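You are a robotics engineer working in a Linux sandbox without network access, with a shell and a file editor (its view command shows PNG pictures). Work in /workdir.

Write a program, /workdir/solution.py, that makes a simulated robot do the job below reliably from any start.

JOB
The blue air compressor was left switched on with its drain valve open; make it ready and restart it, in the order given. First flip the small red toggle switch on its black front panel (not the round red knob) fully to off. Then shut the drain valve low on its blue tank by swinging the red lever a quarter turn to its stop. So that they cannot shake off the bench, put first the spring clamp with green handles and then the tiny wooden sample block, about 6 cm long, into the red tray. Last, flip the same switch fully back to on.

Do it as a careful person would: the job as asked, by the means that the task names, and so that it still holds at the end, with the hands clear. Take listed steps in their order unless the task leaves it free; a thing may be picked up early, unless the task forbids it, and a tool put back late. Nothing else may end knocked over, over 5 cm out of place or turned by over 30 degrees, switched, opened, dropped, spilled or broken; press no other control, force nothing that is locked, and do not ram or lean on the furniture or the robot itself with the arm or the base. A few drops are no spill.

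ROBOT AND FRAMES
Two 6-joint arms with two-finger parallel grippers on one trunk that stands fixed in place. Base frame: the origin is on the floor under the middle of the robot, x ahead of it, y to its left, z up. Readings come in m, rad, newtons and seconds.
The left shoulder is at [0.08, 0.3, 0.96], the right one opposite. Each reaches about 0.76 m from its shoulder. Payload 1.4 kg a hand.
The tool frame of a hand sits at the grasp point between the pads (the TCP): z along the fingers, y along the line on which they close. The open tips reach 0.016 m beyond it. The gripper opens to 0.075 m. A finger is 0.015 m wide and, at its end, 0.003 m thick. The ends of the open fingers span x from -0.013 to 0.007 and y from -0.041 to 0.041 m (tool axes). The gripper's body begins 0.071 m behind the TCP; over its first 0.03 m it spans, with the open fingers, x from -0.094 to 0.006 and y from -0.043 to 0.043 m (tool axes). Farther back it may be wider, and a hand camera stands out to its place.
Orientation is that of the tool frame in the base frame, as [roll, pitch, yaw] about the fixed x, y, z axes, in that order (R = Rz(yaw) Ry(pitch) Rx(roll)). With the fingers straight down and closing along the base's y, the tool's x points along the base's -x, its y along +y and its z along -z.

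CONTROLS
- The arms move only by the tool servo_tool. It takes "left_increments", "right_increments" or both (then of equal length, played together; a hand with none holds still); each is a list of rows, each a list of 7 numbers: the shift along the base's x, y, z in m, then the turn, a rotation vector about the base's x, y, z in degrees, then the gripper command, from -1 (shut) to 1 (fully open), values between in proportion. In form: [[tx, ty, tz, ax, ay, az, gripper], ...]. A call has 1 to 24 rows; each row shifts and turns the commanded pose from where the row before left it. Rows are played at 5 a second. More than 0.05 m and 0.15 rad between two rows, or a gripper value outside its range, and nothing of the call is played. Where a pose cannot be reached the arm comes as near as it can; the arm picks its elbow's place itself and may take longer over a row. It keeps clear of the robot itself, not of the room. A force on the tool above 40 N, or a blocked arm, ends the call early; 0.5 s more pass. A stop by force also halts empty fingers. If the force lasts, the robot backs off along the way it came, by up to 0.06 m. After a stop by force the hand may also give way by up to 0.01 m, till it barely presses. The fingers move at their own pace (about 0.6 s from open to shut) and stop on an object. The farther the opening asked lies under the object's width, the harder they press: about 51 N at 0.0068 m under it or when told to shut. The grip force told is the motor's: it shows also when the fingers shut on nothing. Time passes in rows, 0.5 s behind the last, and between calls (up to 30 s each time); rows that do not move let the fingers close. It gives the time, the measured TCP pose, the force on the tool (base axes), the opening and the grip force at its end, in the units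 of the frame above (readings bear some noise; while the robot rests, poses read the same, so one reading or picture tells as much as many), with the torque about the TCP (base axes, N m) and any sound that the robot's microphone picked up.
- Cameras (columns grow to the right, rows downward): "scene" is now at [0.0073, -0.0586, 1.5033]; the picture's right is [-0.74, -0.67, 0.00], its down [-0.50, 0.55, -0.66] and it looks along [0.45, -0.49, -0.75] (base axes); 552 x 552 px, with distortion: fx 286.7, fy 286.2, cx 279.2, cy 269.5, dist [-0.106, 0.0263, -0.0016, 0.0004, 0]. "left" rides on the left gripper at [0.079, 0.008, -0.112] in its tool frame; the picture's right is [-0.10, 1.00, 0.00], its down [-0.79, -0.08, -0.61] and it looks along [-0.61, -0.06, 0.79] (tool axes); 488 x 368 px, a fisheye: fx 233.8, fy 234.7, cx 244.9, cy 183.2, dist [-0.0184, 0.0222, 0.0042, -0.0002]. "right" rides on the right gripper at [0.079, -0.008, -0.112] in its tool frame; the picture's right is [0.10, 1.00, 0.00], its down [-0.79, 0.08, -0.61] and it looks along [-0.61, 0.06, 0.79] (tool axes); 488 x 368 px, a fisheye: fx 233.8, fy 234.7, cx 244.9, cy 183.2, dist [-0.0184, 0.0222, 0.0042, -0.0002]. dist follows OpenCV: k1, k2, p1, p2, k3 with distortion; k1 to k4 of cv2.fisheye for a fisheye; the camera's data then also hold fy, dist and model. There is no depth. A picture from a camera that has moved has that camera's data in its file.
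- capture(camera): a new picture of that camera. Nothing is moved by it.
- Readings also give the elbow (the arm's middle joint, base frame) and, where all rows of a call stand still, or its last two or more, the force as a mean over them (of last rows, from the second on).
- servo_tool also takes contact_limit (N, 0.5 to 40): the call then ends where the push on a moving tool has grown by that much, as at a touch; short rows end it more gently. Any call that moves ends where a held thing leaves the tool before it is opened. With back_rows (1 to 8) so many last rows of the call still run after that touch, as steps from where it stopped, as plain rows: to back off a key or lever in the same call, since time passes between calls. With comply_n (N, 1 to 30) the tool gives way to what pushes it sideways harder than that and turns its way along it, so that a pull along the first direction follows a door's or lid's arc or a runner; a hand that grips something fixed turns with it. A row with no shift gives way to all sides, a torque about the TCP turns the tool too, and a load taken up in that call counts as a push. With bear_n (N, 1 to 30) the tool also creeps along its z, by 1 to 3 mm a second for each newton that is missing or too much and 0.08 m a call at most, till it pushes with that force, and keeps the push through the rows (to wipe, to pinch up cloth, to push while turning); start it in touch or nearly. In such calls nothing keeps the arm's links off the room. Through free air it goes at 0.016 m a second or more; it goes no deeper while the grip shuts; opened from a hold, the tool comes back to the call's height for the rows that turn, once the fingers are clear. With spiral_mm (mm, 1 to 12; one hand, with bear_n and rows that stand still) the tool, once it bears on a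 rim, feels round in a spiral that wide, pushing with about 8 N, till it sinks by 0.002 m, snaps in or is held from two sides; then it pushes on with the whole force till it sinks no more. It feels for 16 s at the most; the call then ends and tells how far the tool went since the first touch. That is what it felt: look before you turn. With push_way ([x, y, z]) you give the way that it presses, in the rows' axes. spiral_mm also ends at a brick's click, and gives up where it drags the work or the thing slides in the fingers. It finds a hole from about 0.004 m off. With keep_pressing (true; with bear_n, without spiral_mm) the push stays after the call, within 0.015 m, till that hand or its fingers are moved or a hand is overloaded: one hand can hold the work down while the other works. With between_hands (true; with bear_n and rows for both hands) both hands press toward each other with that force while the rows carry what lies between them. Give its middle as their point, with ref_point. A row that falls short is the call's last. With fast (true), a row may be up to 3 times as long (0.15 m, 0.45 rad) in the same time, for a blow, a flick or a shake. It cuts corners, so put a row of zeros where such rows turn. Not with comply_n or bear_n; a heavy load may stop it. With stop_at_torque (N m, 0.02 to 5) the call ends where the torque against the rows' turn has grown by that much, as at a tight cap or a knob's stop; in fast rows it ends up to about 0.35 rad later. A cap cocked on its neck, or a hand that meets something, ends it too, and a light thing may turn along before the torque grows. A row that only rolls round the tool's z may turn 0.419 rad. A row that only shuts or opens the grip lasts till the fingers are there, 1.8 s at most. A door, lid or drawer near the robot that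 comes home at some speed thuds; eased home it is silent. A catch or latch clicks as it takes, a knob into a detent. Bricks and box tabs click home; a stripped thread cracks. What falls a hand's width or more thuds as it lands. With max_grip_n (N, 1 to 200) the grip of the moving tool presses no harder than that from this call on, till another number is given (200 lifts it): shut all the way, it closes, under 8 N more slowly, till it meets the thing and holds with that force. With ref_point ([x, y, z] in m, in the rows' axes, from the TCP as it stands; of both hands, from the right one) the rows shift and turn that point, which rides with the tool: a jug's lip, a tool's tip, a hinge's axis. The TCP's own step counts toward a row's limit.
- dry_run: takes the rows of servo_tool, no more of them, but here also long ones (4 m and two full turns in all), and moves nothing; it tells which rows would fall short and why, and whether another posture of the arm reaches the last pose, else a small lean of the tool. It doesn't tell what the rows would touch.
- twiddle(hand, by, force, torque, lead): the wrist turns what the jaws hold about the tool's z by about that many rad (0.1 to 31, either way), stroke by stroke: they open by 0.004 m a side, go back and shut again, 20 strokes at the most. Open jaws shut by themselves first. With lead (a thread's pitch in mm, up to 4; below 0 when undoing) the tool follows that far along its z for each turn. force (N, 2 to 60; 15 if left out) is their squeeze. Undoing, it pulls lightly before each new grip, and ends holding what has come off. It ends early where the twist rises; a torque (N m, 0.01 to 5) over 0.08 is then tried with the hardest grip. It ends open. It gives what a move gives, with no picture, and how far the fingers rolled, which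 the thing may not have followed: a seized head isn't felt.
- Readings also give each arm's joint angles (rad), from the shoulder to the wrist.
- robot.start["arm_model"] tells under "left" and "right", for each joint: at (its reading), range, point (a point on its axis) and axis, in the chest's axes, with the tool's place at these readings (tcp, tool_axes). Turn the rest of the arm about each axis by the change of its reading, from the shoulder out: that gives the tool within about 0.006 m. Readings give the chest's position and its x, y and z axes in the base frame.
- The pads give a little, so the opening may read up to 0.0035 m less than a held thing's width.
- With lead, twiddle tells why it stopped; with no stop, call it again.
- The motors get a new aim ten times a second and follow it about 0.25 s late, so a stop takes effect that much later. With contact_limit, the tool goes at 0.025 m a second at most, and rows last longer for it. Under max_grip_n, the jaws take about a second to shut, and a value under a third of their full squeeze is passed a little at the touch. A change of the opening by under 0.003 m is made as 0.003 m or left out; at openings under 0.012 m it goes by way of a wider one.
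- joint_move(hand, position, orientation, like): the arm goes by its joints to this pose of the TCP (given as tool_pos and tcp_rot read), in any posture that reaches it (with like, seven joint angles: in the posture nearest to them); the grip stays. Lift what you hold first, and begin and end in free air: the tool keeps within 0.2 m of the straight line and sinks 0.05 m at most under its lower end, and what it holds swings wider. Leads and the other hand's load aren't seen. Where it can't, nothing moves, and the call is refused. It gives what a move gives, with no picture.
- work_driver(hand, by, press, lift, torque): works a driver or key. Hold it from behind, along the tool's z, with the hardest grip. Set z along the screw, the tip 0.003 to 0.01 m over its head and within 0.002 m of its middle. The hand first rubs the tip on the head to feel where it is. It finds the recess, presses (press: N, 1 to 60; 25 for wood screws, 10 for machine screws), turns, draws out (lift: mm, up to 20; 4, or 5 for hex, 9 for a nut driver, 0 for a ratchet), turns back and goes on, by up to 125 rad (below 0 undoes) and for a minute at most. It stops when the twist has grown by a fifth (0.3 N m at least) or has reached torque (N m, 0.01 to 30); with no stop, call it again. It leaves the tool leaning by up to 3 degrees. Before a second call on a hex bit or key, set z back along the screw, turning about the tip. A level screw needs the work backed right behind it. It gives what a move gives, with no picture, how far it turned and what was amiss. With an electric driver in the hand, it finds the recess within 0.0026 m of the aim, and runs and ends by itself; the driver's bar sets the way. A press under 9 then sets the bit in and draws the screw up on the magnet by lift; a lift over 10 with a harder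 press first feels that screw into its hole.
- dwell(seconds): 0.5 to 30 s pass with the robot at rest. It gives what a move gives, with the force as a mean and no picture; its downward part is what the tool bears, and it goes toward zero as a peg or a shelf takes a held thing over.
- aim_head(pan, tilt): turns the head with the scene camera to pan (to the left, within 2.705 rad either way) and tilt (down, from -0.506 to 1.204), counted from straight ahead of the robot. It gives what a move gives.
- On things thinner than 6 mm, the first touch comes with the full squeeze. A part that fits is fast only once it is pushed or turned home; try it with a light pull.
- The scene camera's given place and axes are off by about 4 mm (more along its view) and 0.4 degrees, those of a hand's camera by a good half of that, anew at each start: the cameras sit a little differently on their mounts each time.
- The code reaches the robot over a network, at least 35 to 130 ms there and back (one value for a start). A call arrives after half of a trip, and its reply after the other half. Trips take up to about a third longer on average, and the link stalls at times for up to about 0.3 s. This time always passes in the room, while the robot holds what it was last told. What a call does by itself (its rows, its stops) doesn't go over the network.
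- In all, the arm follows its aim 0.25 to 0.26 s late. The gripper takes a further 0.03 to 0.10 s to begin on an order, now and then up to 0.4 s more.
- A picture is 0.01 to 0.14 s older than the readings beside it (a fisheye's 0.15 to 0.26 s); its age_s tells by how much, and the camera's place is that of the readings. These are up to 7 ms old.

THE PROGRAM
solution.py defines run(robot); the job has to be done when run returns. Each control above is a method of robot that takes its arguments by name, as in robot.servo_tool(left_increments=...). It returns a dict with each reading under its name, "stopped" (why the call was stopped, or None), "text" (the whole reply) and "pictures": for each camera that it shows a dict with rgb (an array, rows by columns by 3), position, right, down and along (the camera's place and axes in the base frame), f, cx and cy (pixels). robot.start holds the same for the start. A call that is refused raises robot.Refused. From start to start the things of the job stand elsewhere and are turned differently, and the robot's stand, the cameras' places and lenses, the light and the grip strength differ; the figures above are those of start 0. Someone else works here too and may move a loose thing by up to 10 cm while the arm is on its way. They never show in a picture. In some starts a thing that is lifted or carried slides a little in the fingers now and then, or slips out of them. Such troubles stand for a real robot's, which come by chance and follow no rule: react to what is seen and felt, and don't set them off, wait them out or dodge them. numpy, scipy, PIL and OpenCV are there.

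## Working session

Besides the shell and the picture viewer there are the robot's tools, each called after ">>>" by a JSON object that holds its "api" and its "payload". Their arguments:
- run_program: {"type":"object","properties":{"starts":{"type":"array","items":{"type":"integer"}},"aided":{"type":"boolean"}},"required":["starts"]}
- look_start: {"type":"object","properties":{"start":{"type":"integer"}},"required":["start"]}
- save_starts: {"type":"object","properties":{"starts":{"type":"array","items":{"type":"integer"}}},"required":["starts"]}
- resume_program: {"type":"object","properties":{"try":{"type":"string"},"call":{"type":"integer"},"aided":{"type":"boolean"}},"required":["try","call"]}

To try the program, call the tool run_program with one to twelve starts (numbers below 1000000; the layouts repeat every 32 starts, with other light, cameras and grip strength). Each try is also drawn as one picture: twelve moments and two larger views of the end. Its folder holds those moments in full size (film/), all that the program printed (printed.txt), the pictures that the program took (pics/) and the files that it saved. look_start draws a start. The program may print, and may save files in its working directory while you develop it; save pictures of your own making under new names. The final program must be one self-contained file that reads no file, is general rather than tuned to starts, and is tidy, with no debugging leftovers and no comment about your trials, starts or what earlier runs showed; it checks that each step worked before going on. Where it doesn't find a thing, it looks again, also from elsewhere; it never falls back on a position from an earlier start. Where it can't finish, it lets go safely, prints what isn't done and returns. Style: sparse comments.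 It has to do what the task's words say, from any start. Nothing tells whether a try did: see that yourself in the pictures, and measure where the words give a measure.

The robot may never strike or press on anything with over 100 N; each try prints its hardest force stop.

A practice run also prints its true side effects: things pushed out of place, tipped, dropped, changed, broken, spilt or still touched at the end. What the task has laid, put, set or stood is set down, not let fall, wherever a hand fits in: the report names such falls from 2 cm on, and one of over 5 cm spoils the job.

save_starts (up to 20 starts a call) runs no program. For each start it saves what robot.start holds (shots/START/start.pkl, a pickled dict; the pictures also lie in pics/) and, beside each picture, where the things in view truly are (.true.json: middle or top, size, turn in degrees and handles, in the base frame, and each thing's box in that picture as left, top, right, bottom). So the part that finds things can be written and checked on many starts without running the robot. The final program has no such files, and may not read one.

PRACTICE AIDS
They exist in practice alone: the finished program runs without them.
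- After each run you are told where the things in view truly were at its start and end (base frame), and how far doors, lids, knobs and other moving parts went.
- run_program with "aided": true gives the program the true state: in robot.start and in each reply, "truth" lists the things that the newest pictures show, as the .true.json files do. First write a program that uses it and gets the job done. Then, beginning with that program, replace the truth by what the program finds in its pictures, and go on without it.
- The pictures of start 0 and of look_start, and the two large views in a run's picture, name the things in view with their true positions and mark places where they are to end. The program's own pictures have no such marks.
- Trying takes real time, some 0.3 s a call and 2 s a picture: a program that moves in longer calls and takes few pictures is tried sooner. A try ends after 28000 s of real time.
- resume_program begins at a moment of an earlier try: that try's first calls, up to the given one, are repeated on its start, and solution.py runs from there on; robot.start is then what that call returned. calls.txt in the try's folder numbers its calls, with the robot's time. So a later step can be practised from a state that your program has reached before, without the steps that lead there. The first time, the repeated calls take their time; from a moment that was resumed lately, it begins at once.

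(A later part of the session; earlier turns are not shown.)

```bash
cd /workdir/dev/parts; cat 50_arm.py 60_world.py
```

```text
class Trouble(Exception):
    """A step cannot be done."""


class Arm:
    """One arm. `read` holds its joint readings; `error`, which the hand camera measures, makes them true."""

    FRICTION = np.array([4, 14, 8, 6, 5, 3]) * 1e-3
    STIFFNESS = np.array([80, 80, 80, 10, 10, 10])
    DOUBT = np.array([12, 15, 20, 45, 35, 35]) * 1e-3

    def __init__(self, robot, side):
        self.robot, self.side, self.sign = robot, side, 1 if side == 'left' else -1
        self.chain = Chain(robot.start['arm_model'][side], np.array(robot.start['chest position']))
        self.error, self.grip = np.zeros(6), 1.0
        self.load, self.origin = [], None  # the parts of a held thing in the tool frame, and where it was taken
        self.note(robot.start)
        self.aim, self.adrift = self.read.copy(), False
        self.drag = np.array([-self.FRICTION, self.FRICTION])  # how far each joint trails its aim, either way
        view, (p, R) = View(robot.start['pictures'][side]), self.pose()
        self.camera = view.moved(R.T @ (view.p - p), R.T @ view.R)

    def note(self, reply):
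        R = Rotation.from_euler('xyz', reply[self.side + '_tcp_rot']).as_matrix()
        self.read = self.chain.ik(np.array(reply[self.side + '_tool_pos']), R)[0]
        self.width, self.reply = reply[self.side + '_width'], reply
        self.force = np.array(reply[self.side + '_ft_force'])  # dev

    @property
    def q(self):
        return self.read + self.error

    def pose(self):
        return self.chain.fk(self.q)

    def solve(self, p, R):
        """Joint angles for poses, and the angle that is left to the nearest joint limit."""
        q, beyond = self.chain.ik(p, R)
        spare = np.minimum(q - self.error - self.chain.low - [0, 0, 0.25, 0, 0, 0], self.chain.high - q + self.error)
        return q, np.where(beyond > 0, -1.0, spare.min(-1))

    def raised(self, q, height):
        """The shoulder alone lifts the hand: nearly straight up, and within reach from any posture."""
        radius = np.linalg.norm((self.chain.fk(q)[0] - self.chain.base)[..., :2], axis=-1) - self.chain.links[0]
        return q - (height / radius)[..., None] * np.eye(6)[1]

    def gaps(self, q, opening, poses, without=()):
        """Distance of fingers and of the rest to the things' boxes, and the height of the rest over the bench."""
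        p, R = self.chain.fk(q)
        fingers, rest = hand_points(opening)
        fingers, rest = carried(np.vstack([fingers, *self.load]), p, R), carried(rest, p, R)
        joints = self.chain.joints(q)
        links = np.stack([joints[..., 1, :] * (1 - t) + joints[..., 2, :] * t for t in (0.0, 0.4, 0.7, 1.0)] +
                         [joints[..., 3, :] + 0.01 * UP], -2)
        return (distance(fingers, poses, without).min(-1),
                np.minimum(distance(rest, poses, without).min(-1), distance(links, poses, without).min(-1) - LINK_RADIUS),
                np.minimum(rest[..., 2].min(-1), links[..., 2].min(-1) - LINK_RADIUS) - BENCH)

    def between(self, knots, step):
        """Joint angles along a path, the TCP going about `step` from one to the next."""
        out = [knots[0]]
        for a, b in zip(knots[:-1], knots[1:]):
            p, R = self.chain.fk(np.linspace(a, b, 9))
            turns = Rotation.from_matrix(R[1:] @ np.swapaxes(R[:-1], 1, 2)).magnitude()
            length = 8 * max(np.linalg.norm(np.diff(p, axis=0), axis=1).max(), 0.3 * turns.max())
            out += list(np.linspace(a, b, int(length / step) + 2)[1:])
        return np.array(out)

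    def play(self, aims, step=0.035, **options):
        """Leads the motors' aim through these readings. False if the robot stopped on the way."""
        aims = np.clip(aims, self.chain.low + [0.01, 0.01, 0.15, 0.01, 0.01, 0.01], self.chain.high - 0.01)
        p, R = self.chain.fk(self.between([self.aim, *aims], step))
        turns = Rotation.from_matrix(R[1:] @ np.swapaxes(R[:-1], 1, 2)).as_rotvec(degrees=True)
        rows = np.c_[np.diff(p, axis=0), turns, np.full(len(turns), self.grip)]
        for part in np.array_split(rows, (len(rows) + 23) // 24):
            reply = self.robot.servo_tool(**{self.side + '_increments': part.tolist()}, **options)
            self.note(reply)
            if reply['stopped']:
                self.aim, self.adrift = self.read.copy(), True
                trace('STOPPED', reply['stopped'])  # dev
                return False
        self.aim = aims[-1]
        return True

    def off(self, reading):
        """How far the hand is from where it would be at these readings: shift and turn."""
        p, R = self.chain.fk(np.array([self.read, reading]))
        return np.array([np.linalg.norm(p[0] - p[1]), Rotation.from_matrix(R[0] @ R[1].T).magnitude()])

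    def go(self, *path, step=0.035, within=None):
        """Moves through true joint angles, each aimed ahead by what friction holds it back. False if it is blocked."""
        path = np.array(path) - self.error
        for attempt in range(5 if within else 1):
            start, lead, aims = self.read, self.aim - self.read, []
            for a, b in zip([start, *path], path):
                lead = np.select([b - a > 0.002, b - a < -0.002],
                                 [np.maximum(lead, self.drag[1]), np.minimum(lead, self.drag[0])], lead)
                aims += [a + lead, b + lead]
            if not self.play(aims, step):
                return False
            lag, moved = self.aim - self.read, self.read - start
            trace('  go', self.side[0], attempt, np.round((self.chain.fk(self.read)[0] - self.chain.fk(path[-1])[0]) * 1000, 1), '%.1f deg' % (self.off(path[-1])[1] / DEG), 'moved', np.round(moved * 1000), 'lag', np.round(lag * 1000), level=2)  # dev
            if (self.off(self.aim) > (0.04, 0.09)).any():
                trace('BLOCKED')  # dev
                self.play([self.read])
                return False
            if len(path) == 1 and np.abs(moved).max() < 0.4:
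                self.drag += 0.5 * (lag - self.drag) * (np.outer([-1, 1], moved) > 0.003)
            if within and (self.off(path[-1]) < (within, 12 * within)).all():
                break
            path = path[-1:]
        return True

    def press(self, force):
        """Pushes with the fingertips by setting each joint's aim off as far as its stiffness asks."""
        p, R = self.chain.fk(self.read + np.vstack([np.zeros(6), 1e-5 * np.eye(6)]))
        tips = p + R @ TIP
        self.play([self.read + (tips[1:] - tips[0]) / 1e-5 @ force / self.STIFFNESS], step=0.02)

    def recover(self):
        """After a stop the motors' aim is not known; a move by the joints, in free air, sets it anew."""
        if self.adrift:
            keys = {'position': '_tool_pos', 'orientation': '_tcp_rot', 'like': '_joint angles'}
            try:
                reply = self.robot.joint_move(hand=self.side, **{k: self.reply[self.side + v] for k, v in keys.items()})
            except self.robot.Refused:
                return
            self.aim, self.adrift = self.read.copy(), False
            self.note(reply)

    def close_in(self, q):
        """Goes forward to `q`. What it then lacks in depth is hardly made up, for the tips may be touching."""
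        p, R = self.chain.fk(q)
        if not self.go(q, step=0.008):
            return False
        lacking = max((p - self.pose()[0]) @ R[:, 2] - 0.002, 0)
        return lacking < 0.007 and self.go(self.solve(p - lacking * R[:, 2], R)[0], within=0.004)

    def draw_back(self, way):
        p, R = self.pose()
        self.go(self.solve(p - way * R[:, 2], R)[0], step=0.02)

    def set_grip(self, width):
        self.grip = float(np.clip(2 * width / 0.075 - 1, -1, 1))

    def open_to(self, width, **options):
        self.set_grip(width)
        self.play([self.aim], **options)

    def travel(self, goal, poses, within=None):
        """Goes to `goal` over the things on the bench, raising both ends of the way as much as is needed."""
        self.recover()
        start, routes = self.q, []
        for up, down in itertools.product((0.0, 0.05, 0.12, 0.22), repeat=2):
            a, b = self.raised(start, up), self.raised(goal, down)
            for fold in (0.0, 0.5):
                middle = (a + b) / 2 + fold * np.array([0, -1.0, 0.8, 0, 0, 0])
                knots = [start] + [a] * (up > 0) + [middle] * (fold > 0) + [b] * (down > 0) + [goal]
                if (np.array(knots[1:-1]).reshape(-1, 6) > self.chain.high - 0.03).any():
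                    continue
                q = self.between(knots, 0.02)
                fingers, rest, height = self.gaps(q, self.width, poses)
                p, R = self.chain.fk(q)
                tips = carried(np.vstack([TIP, *self.load]), p, R)[..., 2].min(-1) - BENCH
                away = np.minimum(*(np.linalg.norm((p - end)[:, :2], axis=1) for end in p[[0, -1]]))
                gap = np.minimum(np.minimum(fingers, rest), np.where(away > 0.03, np.minimum(tips, height) - CLUTTER, 1))
                routes.append((short(gap, 0.045).sum() + 0.004 * len(q), gap.min() - min(gap[0], gap[-1], 0.02), knots))
        _, margin, knots = min(routes, key=lambda route: route[0] + 100 * (route[1] < -0.008))
        trace(' travel', self.side, len(knots), 'cost %.2f margin %.3f' % (_, margin), level=2)  # dev
        if margin < -0.008:
            raise Trouble('no free way for the %s arm' % self.side)
        if not self.go(*knots[1:], within=within):
            raise Trouble('the %s arm was stopped on its way' % self.side)

    def views(self, view):
        """A picture of the hand camera as a function that gives its View for any joint angles."""
        view = view.moved(self.camera.p, self.camera.R).without(hand_parts(self.width)[:3] + self.load, 4)

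        def at(q):
            p, R = self.chain.fk(q)
            return view.moved(p + R @ view.p, R @ view.R)
        return at

    def look(self):
        """A new picture, as a function that gives its View for any joint error."""
        self.note(self.robot.dwell(seconds=0.5))
        at, read = self.views(View(self.robot.capture(camera=self.side)['pictures'][self.side])), self.read
        return lambda error: at(read + error)

    def measured(self, views, marks):
        """The joint error with which shapes of known place fit a picture best."""
        fits = [refine(lambda x: (views(x), marks), guess, self.error, self.DOUBT, (20, 14, 10, 6, 4, 3))
                for guess in (self.error, align(views, self.error, self.DOUBT, marks))]
        return max(fits, key=lambda x: np.dot(*match(views(x), marks)) - 0.02 * (((x - self.error) / self.DOUBT) ** 2).sum())

    def vantage(self, q, shape, poses):
        """Joint angles that hover near `q` and bring as much of a shape into sight as can be."""
        (p, R), at = self.chain.fk(q), self.views(self.camera)
        shift, height = np.array(list(itertools.product((-0.03, 0.0, 0.03, 0.06, 0.09), (HOVER, HOVER + 0.03)))).T
        q, spare = self.solve(p + np.outer(shift, R[:, 0] * [1, 1, 0]) / np.hypot(*R[:2, 0]), R)
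        q = self.raised(q, height)
        fingers, rest, height_of_rest = self.gaps(q, 0.075, poses)
        sight = [np.mean([match(view.moved(view.p + [*off, 0], view.R), shape)[1] for off in grid(0.02, 0.02)[::2]])
                 for view in map(at, q)]
        cost = 2 * height + np.abs(shift) / 2 + 2 * short(np.minimum(fingers, rest), 0.035) + (spare < 0.04) * 10
        return q[(cost + short(height_of_rest, CLUTTER) - sight).argmin()]

    def lookout(self, place, poses):
        """The cost and the joint angles for seeing all round a place from as steeply above as can be."""
        heading = np.arctan2(*(place - self.chain.base[:2])[::-1])
        slant, yaw, pitch, roll = DEG * np.array(list(itertools.product(
            range(0, 41, 10), range(-40, 41, 20), range(30, 91, 10), range(-110, 111, 55)))).T
        R = tool_rot(heading + yaw, pitch, roll)
        p = np.r_[place, BENCH] + 0.27 * (rot(2, heading) @ rot(1, -slant))[..., 2] - R @ self.camera.p
        q, spare = self.solve(p, R)
        view, around = self.camera.without(hand_parts(self.width)[:3], 4), grid(0.09, 0.045) + place
        hidden = sample(view.hidden.astype(np.float32), view.project((np.c_[around, np.full(25, BENCH)] - p[:, None]) @ R), 1.0)
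        cost = 3 * hidden.mean(1) + slant + 0.1 * np.abs(q - self.q).max(1) + 10 * (spare < 0.05)
        best = np.argsort(cost)[:80]
        cost = cost[best] + 10 * short(np.min(self.gaps(q[best], self.width, poses), 0), 0.04)
        return cost.min(), q[best[cost.argmin()]]

    def hidden_in(self, view):
        joints = self.chain.joints(self.q)
        cube = box(*[(-0.034, 0.034)] * 3) @ rot(2, self.q[0]).T
        links = np.vstack([np.linspace(a, b, 6) for a, b in zip(joints[:-1], joints[1:])])[:, None] + cube
        parts = [*links, *(carried(part, *self.pose()) for part in hand_parts(self.width))]
        return view.without([part for part in parts if ((part - view.p) @ view.R[:, 2]).min() > 0.05], 4)


class World:
    """What is known of the bench: poses (x, y, yaw) of its things and the angles of switch and lever."""

    def __init__(self, robot):
        self.robot, self.arms = robot, [Arm(robot, side) for side in ('left', 'right')]
        self.poses, self.forms, self.angles = {}, {}, np.array([SWITCH_THROW, np.pi / 2])
        self.refuted = []  # places where the head camera saw a thing and the hand camera did not
        self.failed = []  # poses at which a thing could not be set down
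        self.handled, self.edge, self.timber_score = set(), -1.0, 0.66
        self.eye = self.without_arms(View(robot.start['pictures']['scene']))
        self.centre = self.eye.onto_level(self.eye.p + self.eye.R[:, 2], BENCH)

    def rest(self, arm):
        """A posture high up and off to the side of the work."""
        dx, dy = self.centre - arm.chain.base[:2]
        return np.array([np.clip(np.arctan2(dy, dx) + arm.sign * 70 * DEG, -1.6, 1.6), -0.5, 1.75, 0.55, 0, 0])

    def wake(self):
        for arm in self.arms:
            p, R = arm.pose()
            lifted = arm.solve(p + np.linspace(0, max(BENCH + 0.1 - p[2], 0), 3)[1:, None] * UP, R)[0]
            arm.go(*lifted, arm.raised(lifted[-1], 0.12), np.r_[arm.q[0], self.rest(arm)[1:]], self.rest(arm))

    def employ(self, arm):
        """Parks all arms but this one."""
        for other in self.arms:
            if other is not arm and np.abs(other.q - self.rest(other)).max() > 0.25:
                other.travel(self.rest(other), self.poses)

    def overview(self, spot):
        """A picture of the head camera, aimed at a spot on the bench."""
        self.robot.aim_head(pan=float(np.arctan2(spot[1], spot[0])),
                            tilt=float(min(np.arctan2(self.eye.p[2] - BENCH, np.hypot(*spot)), 1.2)))
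        self.robot.dwell(seconds=0.5)
        return self.without_arms(View(self.robot.capture(camera='scene')['pictures']['scene']))

    def without_arms(self, view):
        for arm in self.arms:
            view = arm.hidden_in(view)
        return view

    def survey(self):
        """Finds compressor and tray with the head camera, and the timber that stands in the way."""
        first = self.centre
        for turn in (0.0, 0.3, -0.3, 0.7, -0.7, 1.2, -1.2):
            self.centre = rot(2, turn)[:2, :2] @ first
            self.employ(None)
            pose = find_compressor(self.overview(self.centre), compressor_shape(*self.angles))
            if pose is None:
                continue
            self.poses['compressor'], self.centre = pose, placed(np.array([-0.26, -0.03, 0]), pose)[:2]
            self.employ(None)
            view = self.overview(rot(2, turn / 2)[:2, :2] @ self.centre)
            if self.get_bearings(view):
                self.mind_timber(self.eye)
                for name in FORMS:
                    self.spot(view, self.looks_of(name), 0.62)
                return
        raise Trouble('compressor and tray were not found')

    def get_bearings(self, view):
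        """Places compressor, bench edge, tray and timber by a picture of the head camera. False if it shows no tray."""
        shape, old = compressor_shape(*self.angles), self.poses['compressor']
        self.shift_to(refine(lambda x: (view, at_pose(shape, x)), old, old, (0.02, 0.02, 0.05)))
        self.edge = bench_edge(view, self.poses['compressor'])
        if not self.spot(view, [TRAY], 0.6):
            return False
        self.mind_timber(view)
        return True

    def shift_to(self, compressor):
        """The things keep their places to the compressor when a camera sees that a little elsewhere."""
        shift = (compressor - self.poses['compressor']) * [1, 1, 0]
        self.poses = {name: pose + shift for name, pose in self.poses.items()} | {'compressor': compressor}

    def mind_timber(self, view):
        if self.timber_score < 0.8:
            self.timber_score = self.spot(view, [TIMBER], self.timber_score) or self.timber_score

    def looks_of(self, name):
        return FORMS[name] if name in self.handled else FORMS[name][:1]

    def keep(self, thing, pose):
        if thing is TRAY and 'tray' in self.poses:
            for name in FORMS.keys() & self.poses:
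                if self.in_tray(self.poses[name]):
                    self.poses[name] = self.poses[name] + [*(pose - self.poses['tray'])[:2], 0]
        self.forms[thing.name], self.poses[thing.name] = thing, pose
        if thing.name == 'clamp' and 'block' in self.poses and distance(np.r_[self.poses['block'][:2], BENCH], {'clamp': pose}) <= 0:
            del self.poses['block']

    def others(self, *names):
        """The parts of the things on the bench but these."""
        shapes = {key: thing.shape for key, thing in self.forms.items() if key not in names}
        shapes['compressor'] = [(None, HOUSING), (None, TANK)]
        return [placed(corners, self.poses[key]) for key in shapes.keys() & self.poses for _, corners in shapes[key]]

    def in_tray(self, places, slack=0.0):
        x, y, yaw = self.poses['tray']
        return (np.abs((places[..., :2] - [x, y]) @ rot(2, yaw)[:2, :2]) - slack < TRAY_FLOOR_HALF).all(-1)

    def from_edge(self, places):
        x, y, yaw = self.poses['compressor']
        return (places[..., :2] - [x, y]) @ [np.cos(yaw), np.sin(yaw)] - self.edge

    def floor(self, pose):
        return TRAY_FLOOR * self.in_tray(pose)

    def edges(self, thing, pose):
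        """The parts of a thing that it is fitted by, raised if it lies in the tray."""
        lift = self.floor(pose) * UP if thing.grips else 0.0
        return [(channel, corners + lift) for channel, corners in thing.shape[:thing.known_by]]

    def belief(self, view, thing, pose):
        """The rating of a thing at a pose, without what stands in front of it; 0 where it cannot be."""
        if self.from_edge(pose) < 0:
            return 0.0
        if not thing.grips:
            return rating(view, thing, pose)
        ends = placed(np.vstack([np.vstack([c, c.mean(0)]) for _, c in self.edges(thing, pose)]), pose)
        if thing.slope and distance(ends[ends[:, 2] > BENCH + TRAY_TOP - 0.01], {'tray': self.poses['tray']}).min() > 0.035:
            return 0.0
        sight = (view.p - ends) / np.linalg.norm(view.p - ends, axis=1, keepdims=True)
        rays = ends + np.arange(0, 0.12, 0.004)[:, None, None] * sight
        screens = [placed(piece, self.poses[name]) for name in self.forms.keys() & self.poses.keys() - {thing.name, 'block'}
                   for ranges, outside in box_distances(rays, name, self.poses[name]) if outside.min() < 0
                   for piece in pieces(*ranges)]
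        return rating(view.without(screens + self.others(thing.name, 'tray', 'timber', 'block'), 0), thing, pose, self.floor(pose))

    def spot(self, view, forms, least, not_at=()):
        """Looks for a thing all over the work place. Its rating, or 0 if it is not found."""
        name, found = forms[0].name, [(0.0, 0.0, None, None)]
        beyond = [] if view.fisheye else [placed(box((self.edge - 0.02, self.edge - 0.3), (y, y + 0.1), (0,)),
                                                 self.poses['compressor']) for y in np.arange(-0.5, 0.5, 0.1)]
        areas = [(view.without(beyond + (self.others(name) if name != 'tray' else []), 1), self.centre, 0.36)]
        if forms[0].grips:
            areas.append((view.without(self.others(name, 'tray'), 0), self.poses['tray'][:2], 0.12))
        for rank, thing in enumerate(forms):
            for part, centre, reach in areas:
                for pose in candidates(part, thing, centre, reach, 0.12):
                    pose = fitted(part, self.edges(thing, pose), pose)
                    if all(np.hypot(*(pose - p)[:2]) > 0.03 for p in not_at):
                        score = self.belief(part, thing, pose)
                        far = max(np.hypot(*(pose[:2] - self.centre)) - 0.25, 0)
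                        found.append((score - far - 0.1 * (rank > 0) if score > least else 0.0, score, thing, pose))
            if max(entry[0] for entry in found) > 0.7:
                break
        merit, score, thing, pose = max(found, key=lambda entry: entry[0])
        trace('spot', name, np.round(sorted((f[0] for f in found), reverse=True)[:4], 2), versus(name, pose))  # dev
        if merit > 0:
            self.keep(thing, pose)
            snap(view, [at_pose(thing.shape, pose)], name)  # dev
        return score if merit > 0 else 0.0

    def landmarks(self, arm, views, with_tray):
        """The known things that a hand's picture shows, and the arm's error as measured by them."""
        compressor = at_pose(compressor_shape(*self.angles), self.poses['compressor'])[2:]
        for marks in [at_pose(TRAY.shape, self.poses['tray']) + compressor] * with_tray + [compressor]:
            if match(views(arm.error), marks)[1].sum() > 0.35:
                error = arm.measured(views, marks)
                clear, sight = match(views(error), marks)
                sure = clear @ sight > 1.2 if marks is compressor else clear[0] > 0.75 and sight[0] > 0.3
                if sure and np.abs((error - arm.error) / arm.DOUBT).max() < 3:
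                    return marks, error
        return [], arm.error

    def look_down(self, arm, forms, near, reach=0.13):
        """Looks for a thing with the hand camera, and measures the arm's error by it and by its neighbours."""
        views, name = arm.look(), forms[0].name
        marks, error = self.landmarks(arm, views, name != 'tray')
        searched = views(error).without(self.others(name, 'tray', 'clamp', 'block'), 2)

        def fit(thing, pose, doubt=(0.006, 0.006, 0.06), reach=22 if name == 'tray' else 10, marks=marks, error=error):
            edges, guess = self.edges(thing, pose), np.r_[error, pose]
            x = refine(lambda x: (views(x[:6]), at_pose(edges, x[6:]) + marks), guess, guess,
                       np.r_[arm.DOUBT, doubt], [r for r in (45, 30, 22, 15, 10, 7, 5, 3, 2) if r <= reach])
            expected = np.hypot(*(x[6:8] - near[:2])) < 0.025 and abs(wrap(x[8] - near[2], thing.period)) < 0.2
            return self.belief(views(x[:6]), thing, x[6:]) + 0.15 * expected, thing, x

        best = fit(self.forms.get(name, forms[0]), near)
        if name == 'tray' and best[0] < 0.9:
            alone = fit(TRAY, near, marks=[], error=arm.measured(views, at_pose(TRAY.shape, near)))
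            best = max(best, alone, key=lambda entry: entry[0])
        if name == 'clamp' and best[0] < 1:
            best = max(best, fit(best[1], near, reach=45), key=lambda entry: entry[0])
        for thing in forms:
            if best[0] < 0.85:
                fits = [fit(thing, pose, (0.05, 0.05, 0.5)) for pose in candidates(searched, thing, near[:2], reach, 0.045)]
                best = max(best, *fits, key=lambda entry: entry[0] - 0.1 * (entry[1] is not forms[0]))
        score, thing, x = best
        if score < 0.62:
            trace('look', name, 'NOT SEEN %.2f' % score); snap(views(error), [marks] * bool(marks), 'miss')  # dev
            return False
        x[8] = near[2] + wrap(x[8] - near[2], thing.period)
        trace('look', name, arm.side, '%.2f' % score, 'marks %d' % len(marks), np.round(x[:6] * 1000), 'dp', np.round((arm.chain.fk(arm.read + x[:6])[0] - arm.chain.fk(arm.read)[0]) * 1000), 'change', np.round((x[6:] - near) * [1000, 1000, 57]), versus(name, x[6:]))  # dev
        snap(views(x[:6]), [at_pose(self.edges(thing, x[6:]), x[6:]) + marks], name)  # dev
        arm.error = x[:6]
        self.keep(thing, x[6:])
        self.mind_timber(views(arm.error))
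        return True

    def look_over(self, name, near):
        """Looks for a thing from above a place, with the hand that gets there best."""
        (cost, q), arm = min(((arm.lookout(near[:2], self.poses), arm) for arm in self.arms), key=lambda o: o[0][0])
        trace('lookout', arm.side, '%.2f' % cost, np.round(q, 2))  # dev
        if cost > 4:
            return False
        self.employ(arm)
        arm.travel(q, self.poses)
        return self.look_down(arm, self.looks_of(name), near, 0.17)

    def confirm(self, name):
        """Looks from above for a thing whose place is in doubt, and strikes that place off if it is not there."""
        if not self.look_over(name, self.poses[name]):
            self.refuted.append(self.poses.pop(name))
        return name in self.poses

    def look_at_panel(self, arm):
        """Measures the arm's error against the compressor, and reads switch and lever."""
        views, guess = arm.look(), np.r_[0.8 * arm.error, self.poses['compressor'], self.angles]
        doubt = np.r_[arm.DOUBT, 0.006, 0.006, 0.02, 0.4, 0.4]

        def model(x):
            return views(x[:6]), at_pose(compressor_shape(*x[9:]), x[6:9])
        x = refine(model, np.r_[arm.measured(views, model(guess)[1][2:]), guess[6:]], guess, doubt, (12, 8, 6, 4))
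        for part, control in enumerate((SWITCH, VALVE)):
            trials = [np.r_[x[:9 + part], angle, x[10 + part:]] for angle in np.linspace(*control.ends, 13)]
            x = max(trials, key=lambda trial: redness(*model(trial), part))
        guess[9:] = x[9:]
        x = refine(model, x, guess, doubt, (5, 4, 3, 2))
        clear, sight = match(*model(x))
        snap(model(x)[0], [model(x)[1]], 'panel')  # dev
        trace('panel', arm.side, np.round(x[:6] * 1000), 'dp', np.round((arm.chain.fk(arm.read + x[:6])[0] - arm.chain.fk(arm.read)[0]) * 1000), 'angles', np.round(x[9:] / DEG, 1), 'true', now('compressor switch'), now('tank drain valve'), np.round(clear, 1), np.round(sight[:2], 1))  # dev
        if clear @ sight < 1.2:
            return np.zeros(2, bool)
        read = (clear[:2] > 0.55) & (sight[:2] > 0.4)
        arm.error, self.angles = x[:6], np.where(read, x[9:], self.angles)
        self.shift_to(x[6:9])
        return read
```

```bash
cd /workdir/dev/parts; cat 80_carry.py 90_run.py
```

```text
# Carrying: arm, hold and resting place are chosen together by what they cost in clearance and reach.

RELEASE = 0.014
TILTS = (0.0, -11 * DEG, 11 * DEG)


class Hold(NamedTuple):
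    """A hand's pose in the frame of the thing that it takes."""
    p: np.ndarray
    R: np.ndarray
    opening: float

    def at(self, pose, floor=0.0):
        turn = rot(2, pose[..., 2])
        return apply(turn, self.p) + pose * [1, 1, 0] + (BENCH + floor) * UP, turn @ self.R

    def on(self, form):
        turn = rot(1, form.slope)
        return Hold(turn @ self.p + form.rise * UP, turn @ self.R, self.opening)


class Way(NamedTuple):
    """A way to hold a thing, the fingers leaning about the line on which they close. It is set down with a sideways tilt."""
    arm: Arm
    thing: Thing
    place: float
    heading: float
    width: float
    lean: float
    tilt: float

    def hold(self, margin=RELEASE, tilt=None):
        opening, top = min(self.width + margin, 0.074), self.thing.shape[0][1][:, 2].max()
        R = rot(2, self.heading) @ rot(0, self.tilt if tilt is None else tilt) @ rot(1, self.lean) @ np.diag([-1.0, 1.0, -1.0])
        p = [self.place, 0, 0] - R @ [-0.002, 0, 0.008]
        p[2] = max(top - 0.03, 0.003) - (box((-0.01, 0.007), (-opening / 2, opening / 2), TIP[2:]) @ R[2]).min()
        return Hold(p, R, opening)

    def strain(self, world, hold, poses, floor=0.0):
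        """How awkward it is to come down on the thing at these poses."""
        q, spare = self.arm.solve(*hold.at(poses, floor))
        cost, fine = np.full(len(q), np.inf), spare > 0.04
        if fine.any():
            column = self.arm.raised(q[fine, None], np.array([0, 0.025, 0.06, HOVER]))
            fingers, rest, height = np.min(self.arm.gaps(column, hold.opening, world.poses, [self.thing.name]), -1)
            cost[fine] = np.where((fingers > 0.001) & (rest > 0.005) & (height > 0.012), 0, np.inf)
            cost[fine] += 3 * short(fingers, 0.015) + 3 * short(rest, 0.028) + 8 * short(rest, 0.017)
            cost[fine] += short(height, 0.04) + short(spare[fine], 0.25)
        return cost

    def joints(self, world, hold, pose, height=0.0):
        return self.arm.raised(self.arm.solve(*hold.at(pose, world.floor(pose)))[0], height)

    def holding(self):
        return abs(self.arm.width + 0.002 - self.width) < 0.008

    def dislike(self):
        """Upright fingers are best, and a camera low over the bench sees little."""
        hold = self.hold()
        return self.lean ** 2 + 3 * abs(self.tilt) + 6 * short((hold.p + hold.R @ self.arm.camera.p)[2], 0.09)

    def pick(self, world):
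        """The cost and the hold for taking the thing where it lies."""
        pose, options = world.poses[self.thing.name], []
        for margin, tilt in itertools.product((0.028, 0.016), [tilt for tilt in TILTS if tilt * self.tilt >= 0]):
            hold = self.hold(margin, tilt).on(world.forms[self.thing.name])
            away = np.abs(self.joints(world, hold, pose, HOVER) - self.arm.q).max()
            cost = 3 * abs(tilt) + self.dislike() + 2 * short(hold.opening - self.width, 0.028) + 0.25 * min(away, 0.8)
            options.append((cost + self.strain(world, hold, pose[None], world.floor(pose))[0], hold))
        return min(options, key=lambda option: option[0])

    def landings(self, world, poses, costs):
        """The most promising of these resting places, no two nearly the same, with their full costs."""
        hold = self.hold()
        p, R = hold.at(poses)
        spare = self.arm.solve(p, R)[1]
        fine = np.flatnonzero((spare > 0.04) & np.isfinite(costs))
        gap = distance(carried(np.vstack(hand_points(hold.opening))[::3], p[fine], R[fine]), world.poses,
                       [self.thing.name, 'compressor']).min(1)
        guess = (costs + short(spare, 0.25))[fine] + 4 * short(gap, 0.02)
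        order = fine[distinct(poses[fine], np.where(gap > 0, guess, np.inf), 60)]
        return poses[order], costs[order] + self.strain(world, hold, poses[order])


def distinct(poses, costs, count):
    """Indices of the cheapest poses, of those that are nearly the same only one."""
    order = np.argsort(costs)[:np.isfinite(costs).sum()]
    first = np.unique(np.round(poses[order] / [0.02, 0.02, 0.6]), axis=0, return_index=True)[1]
    return order[np.sort(first)[:count]]


def ways(world, thing):
    options = itertools.product(world.arms, thing.grips, (0, np.pi), range(-48, 49, 8), TILTS if thing is CLAMP else TILTS[:1])
    return [Way(arm, thing, place, heading + flip, width, lean * DEG, tilt)
            for arm, (place, heading, width), flip, lean, tilt in options]


def footprints(world, thing, places, step):
    """Poses of a thing at these places, how far each is from other things, and the points that it covers."""
    tray = world.poses['tray']
    poses = np.array([(*place, tray[2] + yaw) for place in places for yaw in np.arange(0, 2 * np.pi, step)])
    corners = np.unique(np.vstack([np.vstack([c, (c + c.mean(0)) / 2]) for _, c in thing.shape]) * [1, 1, 0], axis=0)
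    points = carried(corners + (BENCH + 0.01) * UP, poses * [1, 1, 0], rot(2, poses[:, 2]))
    return poses, distance(points, world.poses, [thing.name]).min(1), points


def tightness(gap):
    return 8 * short(gap, 0.022) + 10 * short(gap, 0.012)


def tray_places(world, thing):
    tray = world.poses['tray']
    poses, gap, points = footprints(world, thing, grid(0.1, 0.0075) @ rot(2, tray[2])[:2, :2].T + tray[:2], 15 * DEG)
    keep = world.in_tray(points).all(1) & (gap > 0.003)
    poses, costs = poses[keep], tightness(gap[keep])
    if thing is CLAMP:  # it has to leave room for the block
        following = world.forms.get('block', FORMS['block'][0])
        free, wanted, worth = tray_places(world, following), [], []
        for way in ways(world, following):
            places, prices = way.landings(world, *free)
            wanted.append(places * [1, 1, 0] + np.outer(places[:, 2] % np.pi, UP))
            worth.append(prices + (min(way.pick(world)[0], 2.5) if 'block' in world.poses else 0))
        wanted, worth = np.vstack(wanted), np.concatenate(worth)
        best = distinct(wanted, worth, 400)
        points = carried(lattice(following.shape[0][1] * [1, 1, 0.5]) + BENCH * UP, wanted[best] * [1, 1, 0], rot(2, wanted[best, 2]))
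        costs += [np.min(worth[best] + tightness(distance(points, {'clamp': pose}).min(1)), initial=15) for pose in poses]
    return poses, costs


def plan_carry(world, name, may_relay):
    """The way to hold a thing, and a place on the bench if it first has to be put nearer."""
    thing = CLAMP if name == 'clamp' else world.forms[name]
    free, options = tray_places(world, thing), ways(world, thing)
    taking = np.array([way.pick(world)[0] for way in options])
    laying = np.array([way.landings(world, *free)[1].min(initial=np.inf) for way in options])
    if laying.min() == np.inf and name == 'block' and 'clamp' in world.poses:
        return plan_carry(world, 'clamp', False)  # to make room
    k = (taking + laying).argmin()
    best = taking[k] + laying[k], k, None
    if may_relay and best[0] > laying.min() + 3:
        area = placed(box(np.arange(-0.36, -0.17, 0.02), np.arange(-0.17, 0.08, 0.024), (0,)), world.poses['compressor'])
        poses, gap, points = footprints(world, thing, area[:, :2], 20 * DEG)
        gap = np.minimum(gap, world.from_edge(points).min(1) - 0.01)
        keep = (gap > 0.025) & ~world.in_tray(points).any(1)
        poses = poses[keep]
        rest = laying + [way.dislike() for way in options]
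        onward = np.min([options[j].strain(world, options[j].hold(0.028, 0.0), poses) + rest[j]
                         for j in rest.argsort()[:12]], 0) + short(gap[keep], 0.05) + 2
        for k in taking.argsort()[:12]:
            places, costs = options[k].landings(world, poses, onward)
            if taking[k] + costs.min(initial=np.inf) < best[0]:
                best = taking[k] + costs.min(), k, places[costs.argmin()]
    cost, k, relay = best
    if cost == np.inf:
        world.confirm(name)
        raise Trouble('the %s is out of reach' % name)
    trace('carry', name, options[k].arm.side, 'cost %.2f pick %.2f lay %.2f (best %.2f) lean %.0f tilt %.0f width %.3f ' % (cost, taking[k], laying[k], laying.min(), options[k].lean / DEG, options[k].tilt / DEG, options[k].width), 'RELAY' * (relay is not None))  # dev
    return options[k], relay


def differs(a, b):
    return np.hypot(*(a - b)[:2]) > 0.015 or abs(wrap(a[2] - b[2])) > 0.15


def take(world, way):
    """Comes down on a thing, looking at it from two heights, and lifts it. False if it has to be planned anew."""
    arm, name = way.arm, way.thing.name
    world.employ(arm)
    limit, form, near, misses = way.pick(world)[0] + 1.5, world.forms[name], False, 0
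    for _ in range(7):
        (cost, hold), before = way.pick(world), world.poses[name]
        if cost > limit or world.forms[name] is not form:
            return False
        arm.set_grip(hold.opening)
        if near:
            arm.travel(way.joints(world, hold, before, 0.04), world.poses, within=0.004)
        else:
            arm.travel(arm.vantage(way.joints(world, hold, before), at_pose(form.shape, before), world.poses), world.poses)
        seen = world.look_down(arm, world.looks_of(name), before)
        if not seen and not near:
            world.confirm(name)
            return False
        misses, same = misses + (not seen), not differs(before, world.poses[name])
        if near and same and (seen or misses > 1):
            break
        near = seen and same
    else:
        return False
    pose = world.poses.pop(name)
    world.handled.add(name)
    arm.go(way.joints(world, hold, pose, 0.025), within=0.002)
    if descend(arm, way.joints(world, hold, pose), 0.012):
        arm.go(way.joints(world, hold, pose), step=0.012, within=0.002)
        arm.open_to(0.0, max_grip_n=200)
    trace('gripped', name, arm.width, np.round((arm.pose()[0] - hold.at(pose)[0]) * 1000), arm.force)  # dev
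    if not way.holding():
        arm.open_to(hold.opening)
        arm.go(arm.raised(arm.q, HOVER))
        return False
    arm.load, arm.origin = [(corners - hold.p) @ hold.R for _, corners in form.shape], arm.q
    arm.go(arm.raised(arm.q, HOVER), step=0.02)
    trace('lifted', name, arm.width)  # dev
    return way.holding()


def descend(arm, q, slack):
    """Lowers a hand gently. False if it comes to rest on something on the way."""
    return arm.go(q, step=0.015) and arm.pose()[0][2] < arm.chain.fk(q)[0][2] + slack


def berth(world, way, like=None):
    """The best pose in the tray for the held thing: of equal ones that most like a former choice, and none that failed."""
    poses, costs = way.landings(world, *tray_places(world, way.thing))
    if costs.min(initial=np.inf) == np.inf:
        raise Trouble('no room for the %s in the tray' % way.thing.name)

    def apart(pose):
        return np.linalg.norm((poses - pose)[:, :2], axis=1) + 0.1 * np.abs(wrap(poses[:, 2] - pose[2]))
    costs += sum(5 * short(apart(pose), 0.05) for pose in world.failed) + (0 if like is None else 3 * apart(like))
    trace('berth', np.round(poses[costs.argmin()] - world.poses['tray'], 3), '%.2f' % costs.min())  # dev
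    return poses[costs.argmin()]


def approach(world, way):
    """Brings the held thing over the tray, and settles on a pose there by a look from the hand."""
    arm, pose = way.arm, berth(world, way)
    for _ in range(3):
        tray, before = world.poses['tray'], pose
        arm.travel(arm.vantage(way.joints(world, way.hold(), pose), at_pose(TRAY.shape, tray), world.poses), world.poses)
        seen = world.look_down(arm, [TRAY], tray)
        if not seen and not world.spot(world.overview(tray[:2]), [TRAY], 0.6):
            raise Trouble('the tray is not where it was')
        if way.thing.name == 'block' and 'clamp' in world.poses:
            world.look_down(arm, [world.forms['clamp']], world.poses['clamp'], 0.03)
        pose = berth(world, way, pose)
        if seen and not differs(tray, world.poses['tray']) and abs(wrap(pose[2] - before[2])) < 0.6:
            break
    return pose


def lay(world, way, relay):
    """Sets the held thing down in the tray or at the relay place, and looks where it has come to lie."""
    arm, hold, name = way.arm, way.hold(), way.thing.name
    pose = approach(world, way) if relay is None else relay
    arm.travel(way.joints(world, hold, pose, 0.08), world.poses, within=0.003)
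    if not way.holding():
        raise Trouble('the %s slipped' % name)
    above, down = (way.joints(world, hold, pose, height) for height in (0.025, -0.005))
    slack = min(0.018 + 0.004 * len(world.failed), 0.03)
    if not (descend(arm, above, slack) and arm.go(above, within=0.003) and descend(arm, down, slack + 0.005)):
        trace('NOT DOWN', np.round((arm.pose()[0] - hold.at(pose, world.floor(pose))[0]) * 1000), arm.force)  # dev
        arm.go(arm.raised(arm.q, 0.06), step=0.02)
        world.failed.append(pose)
        raise Trouble('the %s did not get down' % name)
    trace('down', arm.width, np.round((arm.pose()[0] - hold.at(pose, world.floor(pose))[0]) * 1000), arm.force)  # dev
    arm.open_to(hold.opening)
    arm.load, down = [], arm.q
    arm.go(arm.raised(down, 0.08), step=0.02)
    arm.travel(arm.vantage(down, at_pose(way.thing.shape, pose), world.poses), world.poses)
    if not world.look_down(arm, world.looks_of(name), pose):
        world.look_over(name, pose)


def let_go(world):
    """Whatever still hangs in a hand is set down where it was taken."""
    for arm in world.arms:
        if arm.load and arm.width > 0.008:
            arm.travel(arm.raised(arm.origin, HOVER), world.poses)
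            arm.go(arm.raised(arm.origin, 0.025), arm.origin, step=0.015, within=0.003)
            arm.open_to(min(arm.width + RELEASE, 0.075))
            arm.go(arm.raised(arm.q, HOVER))
        arm.load = []


def locate(world, name):
    """Finds a thing with the head camera, else with the hand cameras from all over the work place."""
    world.employ(None)
    world.poses.pop(name, None)
    for turn in (0.0, 0.35, -0.35):
        world.employ(None)
        view = world.overview(rot(2, turn)[:2, :2] @ world.centre)
        world.get_bearings(view)
        for other in FORMS.keys() - {name}:
            world.spot(view, world.looks_of(other), 0.8)
        if world.spot(view, world.looks_of(name), min(0.62 + 0.06 * len(world.refuted), 0.8), world.refuted):
            if not world.in_tray(world.poses[name]) or world.confirm(name):
                return
    places = list(placed(box((-0.32, -0.16), (0.0, -0.19, 0.19), (0,)), world.poses['compressor']))
    places.insert(0 if name in world.handled else len(places), world.poses['tray'])
    if not any(world.look_over(name, np.r_[place[:2], 0.0]) for place in places):
        world.handled.add(name)
        raise Trouble('the %s was not found' % name)


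def stowed(world, name):
    if name not in world.poses:
        locate(world, name)
    form = world.forms[name]
    return not form.slope and world.in_tray(placed(np.vstack([c for _, c in form.shape]), world.poses[name]), 0.01).all()


def put_in_tray(world, *names):
    """Sees to it that these things lie in the tray, one after the other."""
    world.refuted, world.failed, relays = [], [], 0
    locate(world, names[-1])
    for _ in range(10):
        name = next((name for name in names if not stowed(world, name)), None)
        if name is None:
            return
        try:
            way, relay = plan_carry(world, name, relays < 2)
            if take(world, way):
                lay(world, way, relay)
                relays += relay is not None
        except Trouble as trouble:
            print('Trying again:', trouble)
        let_go(world)
    raise Trouble('the %s did not get into the tray' % names[-1])


def run(robot):
    world = World(robot)
    steps = [('switch off', set_control, SWITCH, -SWITCH_THROW), ('drain valve shut', set_control, VALVE, 0.0),
             ('clamp into the tray', put_in_tray, 'clamp'), ('block into the tray', put_in_tray, 'clamp', 'block'),
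             ('switch on', set_control, SWITCH, SWITCH_THROW)]
    world.wake()
    for _ in range(4):
        try:
            let_go(world)
            world.survey()
            while steps:
                label, action, *arguments = steps[0]
                action(world, *arguments)
                print('Done:', label)
                steps.pop(0)
            break
        except (Trouble, robot.Refused) as trouble:
            print('Trouble:', trouble)
    try:
        let_go(world)
        world.employ(None)
    except (Trouble, robot.Refused) as trouble:
        print('Trouble:', trouble)
    if steps:
        print('Not done:', ', '.join(step[0] for step in steps))
```

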